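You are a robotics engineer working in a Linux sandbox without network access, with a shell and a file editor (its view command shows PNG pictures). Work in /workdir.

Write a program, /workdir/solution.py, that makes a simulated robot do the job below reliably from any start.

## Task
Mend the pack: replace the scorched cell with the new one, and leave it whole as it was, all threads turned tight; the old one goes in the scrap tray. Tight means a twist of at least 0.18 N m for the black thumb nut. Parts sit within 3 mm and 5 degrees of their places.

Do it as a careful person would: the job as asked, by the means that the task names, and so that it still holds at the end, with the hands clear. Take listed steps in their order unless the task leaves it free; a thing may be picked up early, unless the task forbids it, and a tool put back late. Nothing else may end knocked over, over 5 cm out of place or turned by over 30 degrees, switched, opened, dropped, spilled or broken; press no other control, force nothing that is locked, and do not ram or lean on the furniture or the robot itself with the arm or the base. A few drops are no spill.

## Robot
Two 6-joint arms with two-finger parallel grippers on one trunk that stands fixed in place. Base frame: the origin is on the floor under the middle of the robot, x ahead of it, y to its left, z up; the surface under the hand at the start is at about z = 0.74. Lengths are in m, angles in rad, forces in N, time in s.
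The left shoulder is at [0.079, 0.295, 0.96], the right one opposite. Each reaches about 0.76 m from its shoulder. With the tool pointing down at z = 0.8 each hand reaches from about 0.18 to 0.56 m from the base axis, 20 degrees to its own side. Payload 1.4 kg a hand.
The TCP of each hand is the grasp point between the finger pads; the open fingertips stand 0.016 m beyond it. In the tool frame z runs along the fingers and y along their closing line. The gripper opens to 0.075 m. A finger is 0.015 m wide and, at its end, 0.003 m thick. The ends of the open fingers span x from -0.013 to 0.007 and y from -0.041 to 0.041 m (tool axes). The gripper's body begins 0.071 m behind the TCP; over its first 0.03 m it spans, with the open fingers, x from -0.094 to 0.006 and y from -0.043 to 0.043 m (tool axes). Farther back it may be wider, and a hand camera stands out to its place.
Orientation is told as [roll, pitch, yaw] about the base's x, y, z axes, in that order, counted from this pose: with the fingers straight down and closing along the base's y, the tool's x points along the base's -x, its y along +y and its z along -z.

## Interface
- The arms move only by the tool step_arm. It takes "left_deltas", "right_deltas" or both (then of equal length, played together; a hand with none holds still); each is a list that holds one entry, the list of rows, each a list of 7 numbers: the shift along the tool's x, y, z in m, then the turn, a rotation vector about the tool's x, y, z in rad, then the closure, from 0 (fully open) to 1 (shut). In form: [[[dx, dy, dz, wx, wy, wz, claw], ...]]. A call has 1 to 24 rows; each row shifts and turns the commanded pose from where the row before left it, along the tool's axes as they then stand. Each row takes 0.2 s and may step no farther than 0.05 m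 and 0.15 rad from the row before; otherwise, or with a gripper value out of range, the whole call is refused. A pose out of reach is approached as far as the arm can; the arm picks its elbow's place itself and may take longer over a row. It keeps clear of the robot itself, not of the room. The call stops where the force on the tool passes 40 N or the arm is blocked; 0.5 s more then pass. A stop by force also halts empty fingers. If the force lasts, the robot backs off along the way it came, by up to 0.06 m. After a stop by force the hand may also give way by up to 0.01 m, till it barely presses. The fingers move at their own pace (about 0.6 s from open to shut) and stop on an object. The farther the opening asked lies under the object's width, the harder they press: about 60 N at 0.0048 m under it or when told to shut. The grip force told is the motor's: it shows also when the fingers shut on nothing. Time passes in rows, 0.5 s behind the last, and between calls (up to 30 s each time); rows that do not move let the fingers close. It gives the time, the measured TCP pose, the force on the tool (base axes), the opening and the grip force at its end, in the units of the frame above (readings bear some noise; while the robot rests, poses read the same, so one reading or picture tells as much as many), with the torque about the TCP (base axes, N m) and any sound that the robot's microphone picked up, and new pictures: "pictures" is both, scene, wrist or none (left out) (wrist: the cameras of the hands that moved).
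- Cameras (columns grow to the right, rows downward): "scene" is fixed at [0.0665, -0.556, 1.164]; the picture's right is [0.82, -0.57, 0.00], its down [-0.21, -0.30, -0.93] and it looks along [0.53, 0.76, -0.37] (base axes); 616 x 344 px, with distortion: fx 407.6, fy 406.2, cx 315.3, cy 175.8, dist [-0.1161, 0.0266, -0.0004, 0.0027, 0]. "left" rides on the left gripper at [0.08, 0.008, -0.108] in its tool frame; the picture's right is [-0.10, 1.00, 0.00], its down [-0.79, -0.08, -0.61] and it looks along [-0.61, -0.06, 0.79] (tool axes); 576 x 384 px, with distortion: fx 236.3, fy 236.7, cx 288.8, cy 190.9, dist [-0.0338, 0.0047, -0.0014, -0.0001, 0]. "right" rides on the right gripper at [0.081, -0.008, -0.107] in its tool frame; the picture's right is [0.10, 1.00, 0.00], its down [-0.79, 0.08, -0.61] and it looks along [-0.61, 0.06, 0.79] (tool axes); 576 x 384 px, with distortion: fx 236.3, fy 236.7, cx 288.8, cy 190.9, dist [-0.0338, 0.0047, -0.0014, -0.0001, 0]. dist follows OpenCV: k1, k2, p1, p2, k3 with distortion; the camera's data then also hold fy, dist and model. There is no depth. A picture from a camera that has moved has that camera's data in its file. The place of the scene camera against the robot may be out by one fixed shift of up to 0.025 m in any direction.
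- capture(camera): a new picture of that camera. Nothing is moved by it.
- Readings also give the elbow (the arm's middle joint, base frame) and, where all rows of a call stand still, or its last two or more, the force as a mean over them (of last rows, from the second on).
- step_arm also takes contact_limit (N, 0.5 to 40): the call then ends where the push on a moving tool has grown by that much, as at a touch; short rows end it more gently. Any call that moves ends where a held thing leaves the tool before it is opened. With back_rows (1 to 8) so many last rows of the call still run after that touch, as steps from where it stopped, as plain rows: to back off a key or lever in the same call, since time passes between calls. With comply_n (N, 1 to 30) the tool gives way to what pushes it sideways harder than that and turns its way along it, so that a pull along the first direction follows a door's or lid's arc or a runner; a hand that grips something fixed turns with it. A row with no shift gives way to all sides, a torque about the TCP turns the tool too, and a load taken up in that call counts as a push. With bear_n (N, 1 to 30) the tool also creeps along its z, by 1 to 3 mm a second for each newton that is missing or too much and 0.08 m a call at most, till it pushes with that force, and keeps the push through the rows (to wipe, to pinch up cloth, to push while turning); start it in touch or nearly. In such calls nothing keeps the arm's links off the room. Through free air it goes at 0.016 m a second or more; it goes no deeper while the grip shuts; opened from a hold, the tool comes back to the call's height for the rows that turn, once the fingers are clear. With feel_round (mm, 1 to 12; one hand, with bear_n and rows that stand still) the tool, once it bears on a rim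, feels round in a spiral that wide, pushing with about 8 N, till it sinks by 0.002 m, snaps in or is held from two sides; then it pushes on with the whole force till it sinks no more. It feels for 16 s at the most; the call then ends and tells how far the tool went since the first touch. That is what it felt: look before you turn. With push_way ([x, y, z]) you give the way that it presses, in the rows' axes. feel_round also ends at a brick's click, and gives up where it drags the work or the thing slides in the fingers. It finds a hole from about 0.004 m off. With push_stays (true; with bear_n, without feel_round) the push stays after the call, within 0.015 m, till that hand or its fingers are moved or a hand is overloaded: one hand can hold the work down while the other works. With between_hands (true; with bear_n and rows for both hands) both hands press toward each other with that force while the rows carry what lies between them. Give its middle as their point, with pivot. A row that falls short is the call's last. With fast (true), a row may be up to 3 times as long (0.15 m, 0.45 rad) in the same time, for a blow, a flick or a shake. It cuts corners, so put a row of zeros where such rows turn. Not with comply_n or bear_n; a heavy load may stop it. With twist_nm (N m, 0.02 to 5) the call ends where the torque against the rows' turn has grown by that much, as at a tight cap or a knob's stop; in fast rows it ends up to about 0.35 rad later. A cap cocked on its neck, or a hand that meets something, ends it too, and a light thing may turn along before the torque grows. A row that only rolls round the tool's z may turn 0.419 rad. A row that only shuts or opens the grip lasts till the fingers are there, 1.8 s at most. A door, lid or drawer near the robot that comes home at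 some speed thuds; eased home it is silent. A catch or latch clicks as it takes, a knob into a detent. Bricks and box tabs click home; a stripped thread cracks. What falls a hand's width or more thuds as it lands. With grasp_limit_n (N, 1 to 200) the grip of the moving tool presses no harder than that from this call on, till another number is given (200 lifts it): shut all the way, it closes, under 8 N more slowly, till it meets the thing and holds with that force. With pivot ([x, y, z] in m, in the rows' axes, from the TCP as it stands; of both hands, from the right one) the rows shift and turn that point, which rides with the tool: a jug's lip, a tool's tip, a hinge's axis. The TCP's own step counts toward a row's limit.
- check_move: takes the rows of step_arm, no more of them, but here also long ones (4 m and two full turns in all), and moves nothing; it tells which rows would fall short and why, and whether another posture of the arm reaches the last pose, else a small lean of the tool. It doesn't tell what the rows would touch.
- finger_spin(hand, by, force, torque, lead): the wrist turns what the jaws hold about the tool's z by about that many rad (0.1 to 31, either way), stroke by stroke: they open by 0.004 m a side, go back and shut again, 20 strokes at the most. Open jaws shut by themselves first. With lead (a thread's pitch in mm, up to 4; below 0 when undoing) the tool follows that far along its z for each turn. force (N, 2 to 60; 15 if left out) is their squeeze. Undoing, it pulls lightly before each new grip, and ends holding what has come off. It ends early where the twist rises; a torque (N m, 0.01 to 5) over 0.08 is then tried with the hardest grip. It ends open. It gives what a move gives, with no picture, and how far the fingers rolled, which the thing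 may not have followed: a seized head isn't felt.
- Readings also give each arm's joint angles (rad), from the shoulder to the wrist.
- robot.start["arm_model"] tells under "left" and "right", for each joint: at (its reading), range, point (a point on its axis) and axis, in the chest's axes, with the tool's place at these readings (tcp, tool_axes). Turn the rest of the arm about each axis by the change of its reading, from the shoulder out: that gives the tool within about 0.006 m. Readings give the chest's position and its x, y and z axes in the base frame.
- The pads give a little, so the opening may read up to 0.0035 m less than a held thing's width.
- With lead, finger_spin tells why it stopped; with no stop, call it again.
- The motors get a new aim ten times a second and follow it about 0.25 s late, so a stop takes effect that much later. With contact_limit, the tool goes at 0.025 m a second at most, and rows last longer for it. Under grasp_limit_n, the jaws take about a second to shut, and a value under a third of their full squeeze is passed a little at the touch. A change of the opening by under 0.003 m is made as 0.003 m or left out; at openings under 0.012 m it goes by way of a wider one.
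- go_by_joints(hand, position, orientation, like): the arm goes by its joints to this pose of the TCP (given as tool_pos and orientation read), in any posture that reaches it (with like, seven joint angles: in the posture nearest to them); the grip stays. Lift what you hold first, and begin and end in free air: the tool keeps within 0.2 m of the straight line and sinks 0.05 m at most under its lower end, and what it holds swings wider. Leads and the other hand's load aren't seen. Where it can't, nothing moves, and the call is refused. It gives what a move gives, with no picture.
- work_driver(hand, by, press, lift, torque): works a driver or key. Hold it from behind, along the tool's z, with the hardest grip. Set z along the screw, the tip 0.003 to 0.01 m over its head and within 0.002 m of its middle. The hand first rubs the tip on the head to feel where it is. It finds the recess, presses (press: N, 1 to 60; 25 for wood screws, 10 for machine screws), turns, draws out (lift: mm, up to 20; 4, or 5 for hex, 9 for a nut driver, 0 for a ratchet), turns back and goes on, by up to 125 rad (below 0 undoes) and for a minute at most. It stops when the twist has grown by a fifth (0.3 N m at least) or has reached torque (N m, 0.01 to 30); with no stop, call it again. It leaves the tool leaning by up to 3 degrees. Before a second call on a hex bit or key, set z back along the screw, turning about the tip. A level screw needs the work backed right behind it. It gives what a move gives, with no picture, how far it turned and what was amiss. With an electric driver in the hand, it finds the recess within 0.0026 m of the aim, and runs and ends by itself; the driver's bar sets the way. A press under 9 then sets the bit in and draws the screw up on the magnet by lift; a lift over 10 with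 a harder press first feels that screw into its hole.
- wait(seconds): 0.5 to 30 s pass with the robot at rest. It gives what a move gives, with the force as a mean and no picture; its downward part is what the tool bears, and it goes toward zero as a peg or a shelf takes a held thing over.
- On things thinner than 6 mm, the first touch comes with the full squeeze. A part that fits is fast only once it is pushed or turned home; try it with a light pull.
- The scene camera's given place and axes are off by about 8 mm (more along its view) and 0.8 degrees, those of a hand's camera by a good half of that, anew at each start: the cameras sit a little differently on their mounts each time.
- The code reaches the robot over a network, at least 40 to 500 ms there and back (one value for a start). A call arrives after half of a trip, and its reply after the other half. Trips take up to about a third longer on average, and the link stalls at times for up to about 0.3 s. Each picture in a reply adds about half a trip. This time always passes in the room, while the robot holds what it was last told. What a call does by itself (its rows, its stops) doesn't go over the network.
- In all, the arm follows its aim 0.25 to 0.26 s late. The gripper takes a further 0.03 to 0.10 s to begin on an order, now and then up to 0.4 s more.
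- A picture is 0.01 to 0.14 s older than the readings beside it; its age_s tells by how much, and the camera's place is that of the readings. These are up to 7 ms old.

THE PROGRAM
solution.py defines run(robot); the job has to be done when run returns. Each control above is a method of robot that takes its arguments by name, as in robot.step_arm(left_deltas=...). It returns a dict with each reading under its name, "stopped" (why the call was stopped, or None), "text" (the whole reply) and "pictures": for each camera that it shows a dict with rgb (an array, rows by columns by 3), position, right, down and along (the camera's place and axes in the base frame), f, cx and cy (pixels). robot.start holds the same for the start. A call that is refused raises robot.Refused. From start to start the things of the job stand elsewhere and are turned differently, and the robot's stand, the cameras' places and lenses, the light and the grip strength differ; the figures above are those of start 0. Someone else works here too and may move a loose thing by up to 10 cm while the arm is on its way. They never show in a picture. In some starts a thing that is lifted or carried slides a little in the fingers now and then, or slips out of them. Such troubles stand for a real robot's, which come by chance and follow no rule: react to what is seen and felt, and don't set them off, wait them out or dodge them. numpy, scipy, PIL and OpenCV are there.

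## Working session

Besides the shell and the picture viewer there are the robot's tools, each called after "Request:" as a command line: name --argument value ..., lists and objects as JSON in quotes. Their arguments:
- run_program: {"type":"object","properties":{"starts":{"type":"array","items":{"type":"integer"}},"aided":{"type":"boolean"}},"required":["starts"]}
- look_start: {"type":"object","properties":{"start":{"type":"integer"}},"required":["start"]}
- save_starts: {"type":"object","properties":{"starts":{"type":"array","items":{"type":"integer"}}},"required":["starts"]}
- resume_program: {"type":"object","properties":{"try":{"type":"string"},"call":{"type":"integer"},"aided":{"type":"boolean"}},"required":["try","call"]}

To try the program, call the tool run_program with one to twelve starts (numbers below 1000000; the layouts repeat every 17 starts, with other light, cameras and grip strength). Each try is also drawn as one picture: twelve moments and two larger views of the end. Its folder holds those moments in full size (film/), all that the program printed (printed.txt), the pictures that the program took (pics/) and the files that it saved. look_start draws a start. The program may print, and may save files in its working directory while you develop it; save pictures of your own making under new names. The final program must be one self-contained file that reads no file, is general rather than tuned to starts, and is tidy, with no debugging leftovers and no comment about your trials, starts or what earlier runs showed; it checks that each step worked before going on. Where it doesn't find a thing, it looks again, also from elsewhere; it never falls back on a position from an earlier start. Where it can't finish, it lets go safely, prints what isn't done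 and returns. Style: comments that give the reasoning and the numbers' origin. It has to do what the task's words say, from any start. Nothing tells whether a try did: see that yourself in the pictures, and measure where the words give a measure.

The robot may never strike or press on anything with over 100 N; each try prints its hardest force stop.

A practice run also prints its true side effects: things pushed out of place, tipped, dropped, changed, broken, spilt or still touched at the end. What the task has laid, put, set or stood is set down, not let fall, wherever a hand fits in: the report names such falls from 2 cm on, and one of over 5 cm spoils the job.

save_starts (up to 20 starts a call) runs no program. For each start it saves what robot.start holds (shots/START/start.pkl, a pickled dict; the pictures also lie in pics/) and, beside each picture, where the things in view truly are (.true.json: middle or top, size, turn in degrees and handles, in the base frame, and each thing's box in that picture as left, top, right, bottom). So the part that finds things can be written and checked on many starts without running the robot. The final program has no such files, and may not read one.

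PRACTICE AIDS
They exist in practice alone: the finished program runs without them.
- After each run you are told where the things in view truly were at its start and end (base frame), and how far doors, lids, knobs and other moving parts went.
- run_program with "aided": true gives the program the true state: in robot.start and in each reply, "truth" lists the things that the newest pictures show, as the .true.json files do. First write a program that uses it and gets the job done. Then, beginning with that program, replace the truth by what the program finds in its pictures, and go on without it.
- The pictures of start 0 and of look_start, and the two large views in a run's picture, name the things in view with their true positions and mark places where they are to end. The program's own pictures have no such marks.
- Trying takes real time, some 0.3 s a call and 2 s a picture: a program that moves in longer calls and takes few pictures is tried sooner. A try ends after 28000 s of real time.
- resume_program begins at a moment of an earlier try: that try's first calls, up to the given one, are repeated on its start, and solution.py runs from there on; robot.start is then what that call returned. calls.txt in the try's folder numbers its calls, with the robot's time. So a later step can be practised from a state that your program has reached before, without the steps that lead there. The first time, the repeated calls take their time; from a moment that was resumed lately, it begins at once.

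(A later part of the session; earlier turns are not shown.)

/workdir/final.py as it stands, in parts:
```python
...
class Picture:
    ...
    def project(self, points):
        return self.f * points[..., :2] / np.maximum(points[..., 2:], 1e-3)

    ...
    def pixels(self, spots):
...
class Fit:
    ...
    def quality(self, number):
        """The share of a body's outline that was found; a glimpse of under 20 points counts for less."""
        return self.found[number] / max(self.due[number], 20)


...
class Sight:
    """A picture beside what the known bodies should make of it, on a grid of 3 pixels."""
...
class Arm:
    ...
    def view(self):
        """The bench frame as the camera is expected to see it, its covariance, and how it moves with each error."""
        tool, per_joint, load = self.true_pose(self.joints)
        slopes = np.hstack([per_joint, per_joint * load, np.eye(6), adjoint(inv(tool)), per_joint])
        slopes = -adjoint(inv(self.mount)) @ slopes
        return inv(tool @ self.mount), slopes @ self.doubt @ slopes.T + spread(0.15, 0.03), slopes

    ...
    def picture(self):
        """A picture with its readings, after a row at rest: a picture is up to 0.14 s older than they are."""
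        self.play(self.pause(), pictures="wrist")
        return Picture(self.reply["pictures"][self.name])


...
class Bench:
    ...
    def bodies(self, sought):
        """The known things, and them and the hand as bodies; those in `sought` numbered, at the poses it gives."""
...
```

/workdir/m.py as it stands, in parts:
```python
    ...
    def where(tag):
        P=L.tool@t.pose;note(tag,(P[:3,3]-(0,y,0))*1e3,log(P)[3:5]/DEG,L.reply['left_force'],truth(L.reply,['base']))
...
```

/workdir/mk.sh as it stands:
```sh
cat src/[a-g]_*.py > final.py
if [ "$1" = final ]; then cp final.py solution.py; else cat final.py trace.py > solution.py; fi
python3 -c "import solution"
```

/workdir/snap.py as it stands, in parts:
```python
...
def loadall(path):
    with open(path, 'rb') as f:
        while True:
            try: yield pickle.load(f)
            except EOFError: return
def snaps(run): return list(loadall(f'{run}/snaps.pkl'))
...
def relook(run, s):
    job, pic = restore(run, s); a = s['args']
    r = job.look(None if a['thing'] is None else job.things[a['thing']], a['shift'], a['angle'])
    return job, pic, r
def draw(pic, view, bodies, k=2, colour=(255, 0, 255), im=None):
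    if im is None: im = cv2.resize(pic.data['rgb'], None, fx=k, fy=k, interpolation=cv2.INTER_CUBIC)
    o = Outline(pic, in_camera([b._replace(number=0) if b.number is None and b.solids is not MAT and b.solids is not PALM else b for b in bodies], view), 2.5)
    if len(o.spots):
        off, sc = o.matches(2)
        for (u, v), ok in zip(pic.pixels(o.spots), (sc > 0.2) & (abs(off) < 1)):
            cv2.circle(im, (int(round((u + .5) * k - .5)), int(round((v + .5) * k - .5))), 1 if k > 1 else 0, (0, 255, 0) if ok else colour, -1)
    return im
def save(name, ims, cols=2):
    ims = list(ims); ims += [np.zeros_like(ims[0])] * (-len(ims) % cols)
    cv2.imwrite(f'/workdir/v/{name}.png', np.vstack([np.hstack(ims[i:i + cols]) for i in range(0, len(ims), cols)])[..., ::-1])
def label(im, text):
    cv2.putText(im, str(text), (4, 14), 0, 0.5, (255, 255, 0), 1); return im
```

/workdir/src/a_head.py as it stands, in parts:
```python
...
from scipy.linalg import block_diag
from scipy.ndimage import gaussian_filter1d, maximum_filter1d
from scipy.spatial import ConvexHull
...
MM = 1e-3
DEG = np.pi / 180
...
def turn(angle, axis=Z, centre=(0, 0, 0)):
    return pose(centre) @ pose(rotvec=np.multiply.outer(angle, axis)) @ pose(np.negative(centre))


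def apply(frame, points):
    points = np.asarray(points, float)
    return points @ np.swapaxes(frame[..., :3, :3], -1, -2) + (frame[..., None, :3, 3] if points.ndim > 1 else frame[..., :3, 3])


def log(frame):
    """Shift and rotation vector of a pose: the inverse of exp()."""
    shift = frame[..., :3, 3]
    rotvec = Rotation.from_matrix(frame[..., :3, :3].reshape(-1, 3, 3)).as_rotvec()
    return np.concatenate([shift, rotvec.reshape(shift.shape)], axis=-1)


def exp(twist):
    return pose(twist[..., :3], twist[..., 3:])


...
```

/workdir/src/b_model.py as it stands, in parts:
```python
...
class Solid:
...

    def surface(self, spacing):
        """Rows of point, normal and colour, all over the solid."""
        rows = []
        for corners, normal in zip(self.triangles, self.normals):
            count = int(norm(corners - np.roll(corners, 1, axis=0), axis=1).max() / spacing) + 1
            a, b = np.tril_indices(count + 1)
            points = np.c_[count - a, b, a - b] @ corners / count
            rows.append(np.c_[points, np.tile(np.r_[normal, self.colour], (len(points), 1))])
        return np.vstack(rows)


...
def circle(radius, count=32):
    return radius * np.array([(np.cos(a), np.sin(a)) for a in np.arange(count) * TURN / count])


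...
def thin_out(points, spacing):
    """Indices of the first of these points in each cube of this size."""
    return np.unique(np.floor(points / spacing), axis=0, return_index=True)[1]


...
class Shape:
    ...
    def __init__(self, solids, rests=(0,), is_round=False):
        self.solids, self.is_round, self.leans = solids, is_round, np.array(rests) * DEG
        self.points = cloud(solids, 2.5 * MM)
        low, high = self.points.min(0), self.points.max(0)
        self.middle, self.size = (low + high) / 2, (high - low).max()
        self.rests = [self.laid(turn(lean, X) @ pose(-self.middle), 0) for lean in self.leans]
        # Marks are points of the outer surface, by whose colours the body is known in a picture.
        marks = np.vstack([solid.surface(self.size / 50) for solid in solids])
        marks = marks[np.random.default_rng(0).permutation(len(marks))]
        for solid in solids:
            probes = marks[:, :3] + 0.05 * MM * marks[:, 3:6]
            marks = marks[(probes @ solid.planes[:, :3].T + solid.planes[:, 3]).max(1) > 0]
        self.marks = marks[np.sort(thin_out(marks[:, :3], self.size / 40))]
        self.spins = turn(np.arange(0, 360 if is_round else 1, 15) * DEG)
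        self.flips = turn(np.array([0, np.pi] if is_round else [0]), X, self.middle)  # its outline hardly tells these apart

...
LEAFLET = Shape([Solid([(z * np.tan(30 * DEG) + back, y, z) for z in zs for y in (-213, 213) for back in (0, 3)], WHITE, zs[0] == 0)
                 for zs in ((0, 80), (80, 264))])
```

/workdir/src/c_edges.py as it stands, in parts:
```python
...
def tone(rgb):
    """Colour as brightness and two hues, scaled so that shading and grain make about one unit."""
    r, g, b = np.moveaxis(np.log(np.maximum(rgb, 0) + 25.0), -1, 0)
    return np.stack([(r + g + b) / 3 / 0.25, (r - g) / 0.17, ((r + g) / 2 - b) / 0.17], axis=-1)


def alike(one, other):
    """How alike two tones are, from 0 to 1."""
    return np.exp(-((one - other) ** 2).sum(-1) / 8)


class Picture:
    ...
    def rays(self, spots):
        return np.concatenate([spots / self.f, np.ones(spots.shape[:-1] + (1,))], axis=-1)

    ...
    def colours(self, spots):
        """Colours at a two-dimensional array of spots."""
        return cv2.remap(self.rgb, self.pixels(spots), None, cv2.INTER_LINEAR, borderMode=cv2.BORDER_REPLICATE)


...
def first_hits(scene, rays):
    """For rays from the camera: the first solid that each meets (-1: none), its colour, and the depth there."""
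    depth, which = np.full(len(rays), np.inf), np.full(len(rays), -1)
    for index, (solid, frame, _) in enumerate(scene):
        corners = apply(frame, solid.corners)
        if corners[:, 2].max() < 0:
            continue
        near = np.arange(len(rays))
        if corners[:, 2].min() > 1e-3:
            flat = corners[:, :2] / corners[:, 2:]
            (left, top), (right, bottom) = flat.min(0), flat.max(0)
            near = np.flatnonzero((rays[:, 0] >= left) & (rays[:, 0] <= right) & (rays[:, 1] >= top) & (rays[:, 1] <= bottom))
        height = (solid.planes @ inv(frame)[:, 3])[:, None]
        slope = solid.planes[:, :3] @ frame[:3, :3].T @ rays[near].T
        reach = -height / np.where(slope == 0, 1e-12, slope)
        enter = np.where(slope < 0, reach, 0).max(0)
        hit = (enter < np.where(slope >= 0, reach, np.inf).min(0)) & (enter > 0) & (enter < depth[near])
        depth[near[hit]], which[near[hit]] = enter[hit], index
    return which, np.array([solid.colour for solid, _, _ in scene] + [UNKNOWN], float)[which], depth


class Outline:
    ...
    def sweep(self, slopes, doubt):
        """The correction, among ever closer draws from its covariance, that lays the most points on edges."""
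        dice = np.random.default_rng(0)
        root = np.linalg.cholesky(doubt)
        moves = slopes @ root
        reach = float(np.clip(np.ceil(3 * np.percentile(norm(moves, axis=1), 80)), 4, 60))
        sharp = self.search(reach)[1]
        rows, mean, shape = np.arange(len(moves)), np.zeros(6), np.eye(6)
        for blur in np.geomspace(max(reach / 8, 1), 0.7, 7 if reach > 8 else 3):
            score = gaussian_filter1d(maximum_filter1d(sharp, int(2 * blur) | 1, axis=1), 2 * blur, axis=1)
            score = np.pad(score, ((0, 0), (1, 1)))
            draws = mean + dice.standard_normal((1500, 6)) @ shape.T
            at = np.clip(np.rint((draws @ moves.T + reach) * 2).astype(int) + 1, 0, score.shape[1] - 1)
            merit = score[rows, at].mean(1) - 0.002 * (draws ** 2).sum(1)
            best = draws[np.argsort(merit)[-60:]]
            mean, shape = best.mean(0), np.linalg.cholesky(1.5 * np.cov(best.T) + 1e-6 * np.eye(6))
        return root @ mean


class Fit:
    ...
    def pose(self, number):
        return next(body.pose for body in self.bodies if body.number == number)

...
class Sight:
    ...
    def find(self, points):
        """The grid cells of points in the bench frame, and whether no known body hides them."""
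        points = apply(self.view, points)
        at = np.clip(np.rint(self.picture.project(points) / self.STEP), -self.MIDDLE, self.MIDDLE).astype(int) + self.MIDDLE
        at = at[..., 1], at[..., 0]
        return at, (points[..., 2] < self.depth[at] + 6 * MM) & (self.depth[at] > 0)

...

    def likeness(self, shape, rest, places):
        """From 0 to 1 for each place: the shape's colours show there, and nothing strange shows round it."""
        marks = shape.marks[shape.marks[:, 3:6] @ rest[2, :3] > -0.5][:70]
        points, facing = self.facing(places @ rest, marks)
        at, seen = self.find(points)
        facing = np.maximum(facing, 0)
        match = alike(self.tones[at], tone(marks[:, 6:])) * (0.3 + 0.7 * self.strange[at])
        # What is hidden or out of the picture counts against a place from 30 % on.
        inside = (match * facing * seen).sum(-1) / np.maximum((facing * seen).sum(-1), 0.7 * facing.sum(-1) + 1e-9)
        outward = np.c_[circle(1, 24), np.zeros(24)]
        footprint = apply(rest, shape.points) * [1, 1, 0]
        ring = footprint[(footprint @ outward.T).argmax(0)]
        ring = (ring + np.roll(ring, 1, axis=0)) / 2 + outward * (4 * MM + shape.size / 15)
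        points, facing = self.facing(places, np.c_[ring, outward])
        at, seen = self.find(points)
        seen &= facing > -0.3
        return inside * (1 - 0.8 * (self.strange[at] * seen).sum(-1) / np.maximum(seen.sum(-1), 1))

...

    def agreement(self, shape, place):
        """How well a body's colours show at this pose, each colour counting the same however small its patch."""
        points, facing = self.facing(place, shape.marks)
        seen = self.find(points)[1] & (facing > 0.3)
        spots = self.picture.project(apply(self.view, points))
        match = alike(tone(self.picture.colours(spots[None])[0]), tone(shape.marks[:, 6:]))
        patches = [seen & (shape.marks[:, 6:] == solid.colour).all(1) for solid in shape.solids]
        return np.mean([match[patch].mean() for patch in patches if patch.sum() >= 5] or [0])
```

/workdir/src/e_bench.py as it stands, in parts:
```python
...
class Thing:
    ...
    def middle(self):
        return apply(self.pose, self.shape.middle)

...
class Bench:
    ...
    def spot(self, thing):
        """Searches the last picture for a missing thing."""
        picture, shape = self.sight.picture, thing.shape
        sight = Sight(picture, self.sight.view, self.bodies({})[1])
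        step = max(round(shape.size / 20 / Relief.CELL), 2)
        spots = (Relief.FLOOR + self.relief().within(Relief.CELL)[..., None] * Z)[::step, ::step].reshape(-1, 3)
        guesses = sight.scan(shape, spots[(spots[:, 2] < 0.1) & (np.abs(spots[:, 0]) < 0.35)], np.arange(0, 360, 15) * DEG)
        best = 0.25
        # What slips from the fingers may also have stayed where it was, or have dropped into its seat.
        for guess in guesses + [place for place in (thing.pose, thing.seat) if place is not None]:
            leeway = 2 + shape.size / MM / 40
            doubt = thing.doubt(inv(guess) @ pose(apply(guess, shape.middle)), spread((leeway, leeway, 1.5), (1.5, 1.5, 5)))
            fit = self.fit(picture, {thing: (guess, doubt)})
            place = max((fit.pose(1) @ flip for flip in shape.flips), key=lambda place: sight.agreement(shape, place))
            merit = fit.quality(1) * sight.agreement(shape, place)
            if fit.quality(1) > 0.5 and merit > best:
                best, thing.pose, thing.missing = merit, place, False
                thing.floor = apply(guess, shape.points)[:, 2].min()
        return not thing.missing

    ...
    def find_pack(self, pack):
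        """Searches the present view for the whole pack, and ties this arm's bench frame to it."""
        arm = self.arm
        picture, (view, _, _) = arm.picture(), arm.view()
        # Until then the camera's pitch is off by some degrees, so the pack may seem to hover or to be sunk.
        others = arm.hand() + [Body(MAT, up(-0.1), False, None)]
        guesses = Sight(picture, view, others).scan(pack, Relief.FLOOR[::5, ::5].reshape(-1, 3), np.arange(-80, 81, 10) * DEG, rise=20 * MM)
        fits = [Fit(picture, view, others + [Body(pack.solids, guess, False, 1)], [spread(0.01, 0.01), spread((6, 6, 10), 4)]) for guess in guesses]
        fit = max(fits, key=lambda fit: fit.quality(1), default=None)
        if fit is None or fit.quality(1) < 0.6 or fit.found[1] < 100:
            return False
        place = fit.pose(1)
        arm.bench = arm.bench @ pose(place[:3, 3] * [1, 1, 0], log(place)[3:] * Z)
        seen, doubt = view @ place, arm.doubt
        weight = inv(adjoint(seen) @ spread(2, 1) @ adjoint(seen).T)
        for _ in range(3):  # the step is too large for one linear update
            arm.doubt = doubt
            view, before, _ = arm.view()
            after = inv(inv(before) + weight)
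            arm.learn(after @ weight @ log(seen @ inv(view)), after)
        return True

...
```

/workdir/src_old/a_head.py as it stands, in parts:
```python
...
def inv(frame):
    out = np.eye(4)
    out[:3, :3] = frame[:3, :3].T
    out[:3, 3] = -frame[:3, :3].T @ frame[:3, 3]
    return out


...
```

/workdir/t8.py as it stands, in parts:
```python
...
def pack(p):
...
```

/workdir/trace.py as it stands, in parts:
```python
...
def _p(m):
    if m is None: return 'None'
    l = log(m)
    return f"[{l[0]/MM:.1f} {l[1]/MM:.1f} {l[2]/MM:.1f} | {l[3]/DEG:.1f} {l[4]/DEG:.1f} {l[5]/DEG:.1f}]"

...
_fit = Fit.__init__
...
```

```bash
cd /workdir && python3 - <<'E'
p='src/c_edges.py'; s=open(p).read()
a=s.index("    def likeness(self"); b=s.index("    def agreement(self")
s=s[:a]+'''    def likeness(self, shape, rest, places, maps):
        """From 0 to 1 for each place: all the shape's colours show there, and nothing strange shows round it.

        maps: how well each grid cell matches each of the shape's colours.
        """
        marks = shape.marks[shape.marks[:, 3:6] @ rest[2, :3] > -0.5][:140]
        patches = (marks[:, None, 6:] == shape.colours).all(-1)
        points, facing = self.facing(places @ rest, marks)
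        at, seen = self.find(points)
        facing = np.maximum(facing, 0) + 1e-9
        sizes = (facing * seen + 1e-9) @ patches
        matches = (maps[(*at, patches.argmax(1))] * facing * seen) @ patches / np.maximum(sizes, 1e-9)
        # In a geometric mean one colour can't make up for another: a white wall isn't half a pack.
        inside = np.exp((sizes * np.log(matches + 0.05)).sum(-1) / sizes.sum(-1))
        in_view = np.minimum(sizes.sum(-1) / facing.sum(-1) / 0.55, 1)
        outward = np.c_[circle(1, 24), np.zeros(24)]
        footprint = apply(rest, shape.points) * [1, 1, 0]
        ring = footprint[(footprint @ outward.T).argmax(0)]
        ring = (ring + np.roll(ring, 1, axis=0)) / 2 + outward * (5 * MM + shape.size / 25)
        points, facing = self.facing(places, np.c_[ring, outward])
        at, seen = self.find(points)
        seen &= facing > -0.3
        return inside * in_view * (1 - 0.6 * ((self.strange[at] * seen).sum(-1) + 1) / (seen.sum(-1) + 1))

    def scan(self, shape, spots, yaws, rise=0):
        """The likeliest few poses of a shape that rests near one of these spots, give or take `rise` in height."""
        maps = alike(self.tones[:, :, None], tone(shape.colours)) * ((0.3 + 0.7 * self.strange) * ~self.mat)[..., None]
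        slack = maximum_filter(maps, (3, 3, 1))  # for the first, coarse round
        at, seen = self.find(spots + apply(shape.rests[0], shape.middle))
        spots = spots[seen & (slack.max(-1)[at] > 0.35) | ~seen & (shape.size > 0.2)]
        dice, eye, found = np.random.default_rng(0), inv(self.view)[:3, 3], []
        for rest in shape.rests if len(spots) else []:
            upright = shape.is_round and abs(rest[2, 2]) > 0.5
            places = (pose(spots)[:, None] @ turn(yaws[:1] if upright else yaws)).reshape(-1, 4, 4)
            scores = np.concatenate([self.likeness(shape, rest, some, slack) for some in np.array_split(places, len(places) // 3000 + 1)])
            for _ in range(6 // len(shape.rests)):
                best = places[scores.argmax()]
                scores[norm(places[:, :3, 3] - best[:3, 3], axis=1) < max(shape.size / 6, 20 * MM)] = 0
                for size in (1, 0.6, 0.35, 0.2):
                    steps = size * dice.standard_normal((300, 6)) * (np.arange(300) > 0)[:, None]
                    sight_line = (best[:3, 3] - eye) / (best[2, 3] - eye[2])
                    slide = exp(steps * [2 * MM + shape.size / 30, 2 * MM + shape.size / 30, 0, 0, 0, 6 * DEG])
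                    tries = pose(rise * steps[:, 2:3] * sight_line) @ best @ slide
                    merits = self.likeness(shape, rest, tries, maps)
                    best = tries[merits.argmax()]
                found.append((merits.max(), best @ rest))
        return [place for merit, place in sorted(found, key=lambda pair: -pair[0])[:4] if merit > 0.25]

'''+s[b:]
s=s.replace('''        patches = [seen & (shape.marks[:, 6:] == solid.colour).all(1) for solid in shape.solids]''','''        patches = [seen & (shape.marks[:, 6:] == colour).all(1) for colour in shape.colours]''')
open(p,'w').write(s)
p='src/a_head.py'; s=open(p).read()
s=s.replace("gaussian_filter1d, maximum_filter1d","gaussian_filter1d, maximum_filter")
open(p,'w').write(s)
p='src/c_edges.py'; s=open(p).read()
s=s.replace("maximum_filter1d(sharp, int(2 * blur) | 1, axis=1)","maximum_filter(sharp, (1, int(2 * blur) | 1))")
open(p,'w').write(s)
p='src/b_model.py'; s=open(p).read()
a=s.index("        # Marks are points"); b=s.index("        self.spins =")
s=s[:a]+'''        # Marks are points of the surface that look out into the open. By their colours the body is known in a picture.
        marks = np.vstack([solid.surface(self.size / 50) for solid in solids])
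        marks = marks[np.random.default_rng(0).permutation(len(marks))]
        for solid in solids:
            starts, ways = marks[:, :3] + 0.05 * MM * marks[:, 3:6], marks[:, 3:6]
            marks = marks[solid.entry(starts, ways) == np.inf]
        self.marks = marks[np.sort(thin_out(marks[:, :3], self.size / 40))]
        self.colours = np.unique(self.marks[:, 6:], axis=0)
'''+s[b:]
s=s.replace('''    def surface(self, spacing):''','''    def entry(self, starts, ways):
        """How far along each ray it is met: 0 from inside, and infinity where the ray misses."""
        height, slope = starts @ self.planes[:, :3].T + self.planes[:, 3], ways @ self.planes[:, :3].T
        reach = -height / np.where(slope == 0, 1e-12, slope)
        enter = np.where(slope < 0, reach, 0).max(-1, initial=0)
        return np.where(enter < np.where(slope >= 0, reach, np.inf).min(-1), enter, np.inf)

    def surface(self, spacing):''')
open(p,'w').write(s)
p='src/c_edges.py'; s=open(p).read()
a=s.index("        height = (solid.planes @ inv(frame)[:, 3])[:, None]"); b=s.index("        depth[near[hit]], which")
s=s[:a]+'''        enter = solid.entry(inv(frame)[:3, 3], rays[near] @ frame[:3, :3])
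        hit = (enter > 0) & (enter < depth[near])
'''+s[b:]
open(p,'w').write(s)
p='src/e_bench.py'; s=open(p).read()
s=s.replace("guesses = sight.scan(shape, spots[(spots[:, 2] < 0.1) & (np.abs(spots[:, 0]) < 0.35)], np.arange(0, 360, 15) * DEG)",
"""yaws = np.arange(-40, 41, 8) if shape is LEAFLET else np.arange(0, 360, 15)  # the leaflet faces the reader
        guesses = sight.scan(shape, spots[(spots[:, 2] < 0.1) & (np.abs(spots[:, 0]) < 0.35)], yaws * DEG)""")
s=s.replace("Relief.FLOOR[::5, ::5].reshape(-1, 3), np.arange(-80, 81, 10) * DEG, rise=20 * MM)","Relief.FLOOR[140:320:5, 80:400:5].reshape(-1, 3), np.arange(-80, 81, 10) * DEG, rise=20 * MM)")
open(p,'w').write(s)
E
sh mk.sh
cat > t16.py <<'E'
from snap import *
from snap import _hand,_p,_T
ims=[]
for run in sorted(glob.glob('runs/019_*'))[int(sys.argv[1])::2]:
    S=snaps(run); tr={}
    for x in loadall(run+'/tape.pkl'):
        for t in (x if isinstance(x,dict) else x[2]).get('truth') or []: tr[t['name']]=t
    b=tr['pack cover']; bench=pose(b['centre'][:2]+[.74],np.radians(b['yaw']+90)*Z)
    true={k:apply(inv(bench),tr[k]['centre']) for k in ('new cell','scrap tray','leaflet') if k in tr}; true['cell holder']=np.array([0,.24,.012])
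    res={}; t0=time.time()
    for s in S:
        if s['chain'][0]!='look': continue
        job,pic,_=relook(run,s)
        for th in job.scenery+[job.tray,job.new_cell]:
            th.pose=None; th.missing=True
            if job.spot(th):
                if th.name=='leaflet': res.setdefault(th.name,[]).append('(%d %d %d)'%(*(th.middle[:2]/MM),log(th.pose)[5]/DEG))
                else:
                    e=norm((th.middle-true[th.name]))/MM
                    res.setdefault(th.name,[]).append(('%.0f'%e if e<8 else 'BAD%d#%d'%(e,s['n']))+('^' if th.pose[2,2]<-.5 else ''))
            else: res.setdefault(th.name,[]).append('.')
    print(run[9:],'leaflet',(true['leaflet']/MM).round() if 'leaflet' in true else '', 't %.0f'%(time.time()-t0))
    for k,v in res.items(): print('   ',k[:8],' '.join(v))
E
export OMP_NUM_THREADS=1 OPENBLAS_NUM_THREADS=1; python3 t16.py 0 > o0 & python3 t16.py 1 > o1; wait; cat o0 o1
```

```text
start116 leaflet [272.  47. 133.] t 90
    leaflet . . . (258 48 -8) . . . . . . (267 125 -9) (267 103 -8) (-4 -572 85) (-180 -20 -1) . (274 157 -10)
    cell hol . . . . . . . . 4 . . . 4 . . .
    scrap tr . 4 . . . . . . . . . 3 2 1 . .
    new cell 1 . . . 2 2 0 . 1 . 3 . 1 . 1 .
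start2 leaflet [253. -62. 133.] t 96
    leaflet . (240 -61 -7) . . (252 -270 46) . (278 183 -9) . . . (227 -21 -18) (239 -60 -7) . (238 -53 -8) . .
    cell hol . . . . 1 . . . 2 2 . . 5 . 4 5
    scrap tr . . . . . . . 1 . . . 3 . 1 . .
    new cell . . 1 1 . 6 . . . . 2 . . BAD42#30 . 4
start33 leaflet [235.  30. 133.] t 99
    leaflet . (190 56 -25) . (220 33 -13) . (218 30 -14) (261 188 -13) (284 -256 40) . . (216 22 -13) (221 31 -13) . . . (382 348 -42)
    cell hol . . . . . 3 . . . . . . 5 . . .
    scrap tr . . . . . . . . . . . . . 2 . .
    new cell . . . . . . . . . 6 . . . . . 1
start45 leaflet [295. -55. 133.] t 90
    leaflet . (282 -50 2) . . . . . . . . . (290 -110 7) . (278 -51 6) . .
    cell hol . . . . . . . . 3 . . . 7 . . .
    scrap tr . 4 . . . . 4 4 . . . 3 2 1 . .
    new cell 4 . . 1 1 1 . . 5 6 BAD32#27 . . BAD64#30 1 BAD57#32
start76 leaflet [ 206. -138.  133.] t 99
    leaflet . . . . . . (225 9 -75) . (215 -136 3) . (176 56 -40) (190 -141 10) . . . (296 115 -54)
    cell hol 2 . . . . . . . . . . . 5 . . 6
    scrap tr . . . . . . . . . . . 3 . 2 . .
    new cell 2 . . 2 3 . . . 2 3 . . . . . 7
start17 leaflet [ 218. -110.  133.] t 105
    leaflet . . . . . . . . . . (214 -21 -26) (203 -108 -7) . . . .
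    cell hol 2 . . . . . . . 3 . . . 3 . . 3
    scrap tr . . . . . . . . . . . . . 3 . .
    new cell BAD28#9 . . 2 2 1 . . BAD27#25 1 BAD31#27^ . . BAD62#30 2 BAD11#32^
start24 leaflet [191.  35. 133.] t 105
    leaflet . . . . (272 -226 50) (174 29 -2) . (319 -318 41) . . (179 113 -2) . (278 303 -47) . . (223 273 -40)
    cell hol 2 . . . . . . . 2 1 . . 5 . . .
    scrap tr . . . . . . . . . . . 4 . 3 . .
    new cell 1 . 2 . 2 BAD8#14 1 . 1 . 1 . 1 . 1 .
start38 leaflet [248.  85. 133.] t 92
    leaflet . (233 85 -10) (299 -221 37) (233 86 -10) . . . . . (237 85 -9) (232 95 -11) (234 83 -10) . (229 82 -11) (236 89 -10) .
    cell hol . . . . 1 . . . . . . . 6 . . .
    scrap tr . . . . . . 3 7 4 . . 3 . 1 . .
    new cell 1 . . 1 1 1 . . 2 2 . . . . 1 BAD28#32
start56 leaflet [ 253. -132.  133.] t 91
    leaflet . (239 -131 -7) . . . . . (315 -481 32) . . . (238 -129 -8) . (238 -124 -7) . .
    cell hol 2 . . . . . . . 4 . . . 6 . . 7
    scrap tr . . . . . . . 4 . . . 3 . 2 . .
    new cell . . . . . . . . . . BAD10#27 . . BAD8#30 . .
start95 leaflet [299. -58. 133.] t 90
    leaflet . . (284 -116 1) (286 -4 0) . . . . . . (279 6 -17) (285 -59 1) . (283 -52 0) . .
    cell hol . . BAD341#11 . . . . . 2 2 . . 3 . . 2
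    scrap tr . . . . . . . . . . . 2 2 1 . .
    new cell . . BAD28#11 . . 0 . 1 . . 2 . . BAD29#30 . .
```

```bash
cd /workdir && cat > t17.py <<'E'
from snap import *
from snap import _hand,_p,_T
run=sys.argv[1]; S=snaps(run); ims=[]
for s in S:
    if s['chain'][0]!='look': continue
    job,pic,_=relook(run,s)
    for th in job.scenery+[job.tray,job.new_cell]:
        th.pose=None; th.missing=True; job.spot(th)
    ims.append(label(draw(pic,job.sight.view,job.bodies({})[1],1),f"{s['n']} {job.arm.name}"))
save('a',[cv2.resize(i,None,fx=.8,fy=.8,interpolation=cv2.INTER_AREA) for i in ims],4)
E
python3 t17.py runs/019_start17
```

```text
(no output)
```

View /workdir/v/a.png

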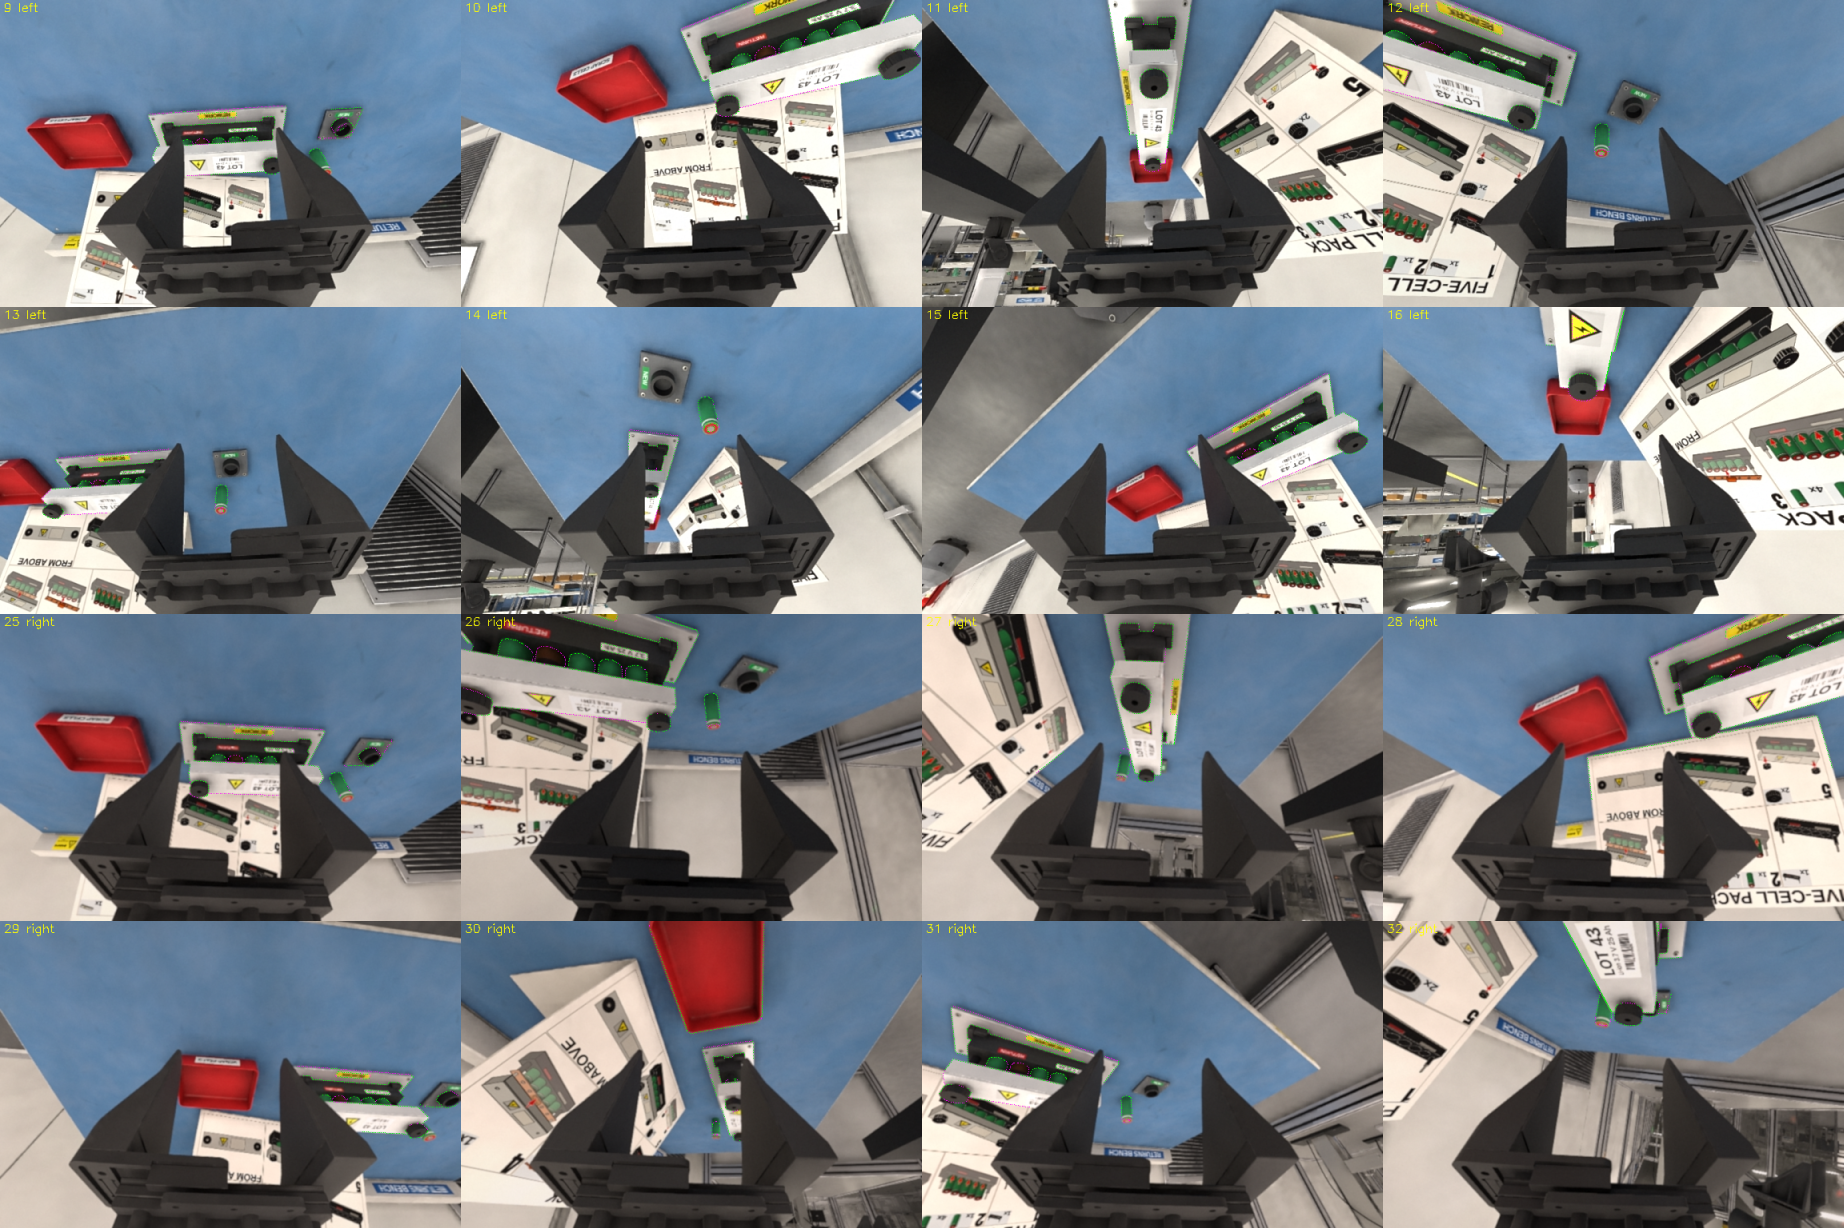

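```bash
cd /workdir && cat > t18.py <<'E'
from snap import *
from snap import _hand,_p,_T
run=sys.argv[1]; S=snaps(run); ims=[]
for n,name in eval(sys.argv[2]):
    job,pic,_=relook(run,S[n-1]); th=next(t for t in job.things if t.name.startswith(name)); shape=th.shape
    th.pose=None; th.missing=True
    sight=Sight(pic,job.sight.view,job.bodies({})[1])
    _scan=Sight.scan; got=[]
    def scan(self,*a,**k):
        r=_scan(self,*a,**k); got.extend(r); return r
    Sight.scan=scan; _fit=job.fit; fits=[]
    job.fit=lambda *a,**k:(fits.append(_fit(*a,**k)),fits[-1])[1]
    r=job.spot(th); Sight.scan=_scan; del job.fit
    print(n,name,r,len(got))
    for g,f in zip(got,fits): print('   ',_p(g),_p(f.pose(1)),f.found[1],f.due[1],'agree %.2f'%sight.agreement(shape,f.pose(1)))
    if fits:
        f=max(fits,key=lambda f:f.quality(1)); im=draw(pic,f.view,f.bodies,3); c=pic.pixels(pic.project(apply(f.view@f.pose(1),shape.middle)))*3
        im=cv2.getRectSubPix(im,(560,420),(float(c[0]),float(c[1]))); ims.append(label(im,f'{n} {name}'))
if ims: save('a',ims,3)
E
python3 t18.py runs/019_start17 "[(9,'scrap'),(10,'scrap'),(25,'scrap'),(12,'cell h'),(14,'cell h'),(26,'cell h'),(10,'leaf'),(12,'leaf'),(9,'leaf')]"
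```

```text
9 scrap False 4
    [9.2 -277.2 0.0 | 0.0 0.0 -75.0] [17.9 -286.0 1.1 | 0.8 -1.7 -86.9] 30.0 113 agree 0.45
    [23.5 -265.1 0.0 | 0.0 0.0 86.2] [32.4 -284.2 2.0 | -0.2 1.5 89.4] 33.0 135 agree 0.47
    [14.5 -262.5 0.0 | -0.0 -0.0 -111.9] [14.7 -262.8 -0.0 | 0.0 -0.0 -111.9] 0.0 129 agree 0.44
    [-7.8 -277.6 0.0 | 0.0 0.0 -67.3] [-2.4 -287.2 0.9 | 1.6 -2.0 -86.0] 28.0 108 agree 0.44
10 scrap False 4
    [22.9 -268.1 0.0 | -0.0 -0.0 -99.0] [34.1 -285.8 1.9 | -1.7 0.0 -90.9] 43.0 136 agree 0.48
    [21.3 -283.0 0.0 | 0.0 0.0 -77.5] [35.2 -287.5 1.2 | -0.0 0.2 -89.4] 42.0 135 agree 0.47
    [23.8 -273.9 0.0 | 0.0 0.0 69.5] [30.4 -287.8 1.5 | 2.0 2.3 85.7] 26.0 130 agree 0.49
    [43.9 -299.1 0.0 | 0.0 0.0 -55.3] [45.4 -296.3 0.0 | -0.0 0.0 -54.9] 3.0 127 agree 0.50
25 scrap False 4
    [27.3 -263.5 0.0 | -0.0 -0.0 -94.4] [37.7 -264.5 0.5 | -0.5 0.2 -90.5] 18.0 112 agree 0.58
    [27.3 -261.3 0.0 | -0.0 -0.0 -94.3] [37.7 -262.5 0.5 | -0.5 0.2 -90.5] 18.0 111 agree 0.57
    [27.5 -260.0 0.0 | -0.0 -0.0 -105.6] [27.2 -260.4 0.1 | -0.0 -0.0 -105.6] 0.0 114 agree 0.54
    [25.5 -280.0 0.0 | 0.0 0.0 93.8] [37.3 -286.7 1.1 | 0.1 0.5 90.1] 46.0 125 agree 0.54
12 cell h False 4
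    [3.4 244.4 0.0 | 0.0 0.0 2.2] [-1.6 243.0 -0.5 | 0.5 -0.1 0.7] 48.0 119 agree 0.76
    [1.5 243.5 0.0 | 0.0 0.0 88.3] [-1.8 242.9 -0.1 | 0.0 -0.6 90.2] 49.0 122 agree 0.76
    [-0.4 248.9 0.0 | 0.0 0.0 135.3] [-0.5 242.3 -0.5 | -0.2 -0.0 137.0] 24.0 111 agree 0.74
    [-1.0 245.7 0.0 | 0.0 0.0 144.5] [-0.8 242.2 -0.1 | -0.3 -0.1 144.0] 27.0 117 agree 0.74
14 cell h False 4
    [-302.1 -276.3 0.0 | -0.0 -0.0 -94.1] [-300.4 -276.3 -0.3 | 0.0 0.2 -92.3] 6.0 50 agree 0.89
    [-305.6 -296.4 0.0 | 0.0 0.0 -21.3] [-305.5 -296.4 -0.0 | -0.0 0.0 -21.1] 2.0 47 agree 0.87
    [-303.8 -313.6 0.0 | 0.0 0.0 -21.3] [-304.1 -313.8 0.1 | 0.0 -0.0 -21.2] 6.0 46 agree 0.87
    [7.3 238.6 0.0 | 0.0 0.0 -0.4] [-2.4 238.4 0.6 | -1.0 -0.0 -0.2] 65.0 156 agree 0.81
26 cell h False 4
    [264.7 -57.7 0.0 | 0.0 0.0 78.6] [264.6 -57.0 -0.0 | 0.1 -0.1 78.4] 1.0 65 agree 0.58
    [222.1 -96.0 0.0 | 0.0 0.0 -70.7] [222.0 -90.9 -0.6 | -0.0 -0.1 -70.6] 6.0 41 agree 0.47
    [217.6 -113.9 0.0 | 0.0 0.0 27.0] [216.2 -114.1 -0.5 | 0.0 -0.0 26.6] 5.0 48 agree 0.43
    [230.3 -57.6 0.0 | 0.0 0.0 30.8] [231.7 -57.5 0.5 | -0.0 0.1 31.0] 1.0 58 agree 0.51
10 leaf False 4
    [-208.9 -394.2 0.0 | 0.0 0.0 51.1] [-205.4 -393.8 -0.1 | 0.1 -0.0 52.6] 1.0 20 agree 0.73
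    [221.6 -384.4 0.0 | 0.0 0.0 27.6] [221.7 -385.0 0.1 | -0.0 0.0 27.8] 2.0 39 agree 0.76
    [150.4 -345.0 0.0 | 0.0 0.0 36.3] [156.5 -335.8 -0.3 | 0.2 -0.2 33.1] 1.0 56 agree 0.72
    [280.7 -261.1 0.0 | 0.0 0.0 -20.1] [281.8 -261.7 0.1 | -0.1 0.0 -19.8] 0.0 57 agree 0.78
12 leaf False 4
    [238.2 -35.0 0.0 | 0.0 0.0 29.5] [236.6 -35.1 -0.0 | 0.0 0.0 29.1] 3.0 97 agree 0.77
    [238.6 -34.8 0.0 | 0.0 0.0 29.2] [233.8 -40.3 0.0 | -0.2 0.1 30.8] 2.0 90 agree 0.77
    [225.7 -44.6 0.0 | 0.0 0.0 39.2] [235.0 -65.3 0.3 | 0.0 0.1 45.4] 3.0 90 agree 0.75
    [208.3 -48.8 0.0 | 0.0 0.0 30.6] [207.2 -47.8 -0.0 | 0.1 0.0 29.6] 2.0 87 agree 0.73
9 leaf False 4
    [304.8 -688.7 0.0 | 0.0 0.0 52.7] [310.7 -713.5 0.3 | -0.1 0.5 55.7] 1.0 46 agree 0.00
    [270.2 -689.3 0.0 | 0.0 0.0 45.4] [270.1 -689.6 -0.0 | 0.0 0.0 45.5] 1.0 60 agree 0.82
    [292.2 -594.9 0.0 | 0.0 0.0 22.9] [292.0 -594.9 -0.1 | -0.0 -0.0 23.1] 0.0 73 agree 0.74
    [218.7 -499.4 0.0 | 0.0 0.0 30.8] [224.5 -504.9 0.3 | 0.6 0.1 30.8] 3.0 65 agree 0.50
```

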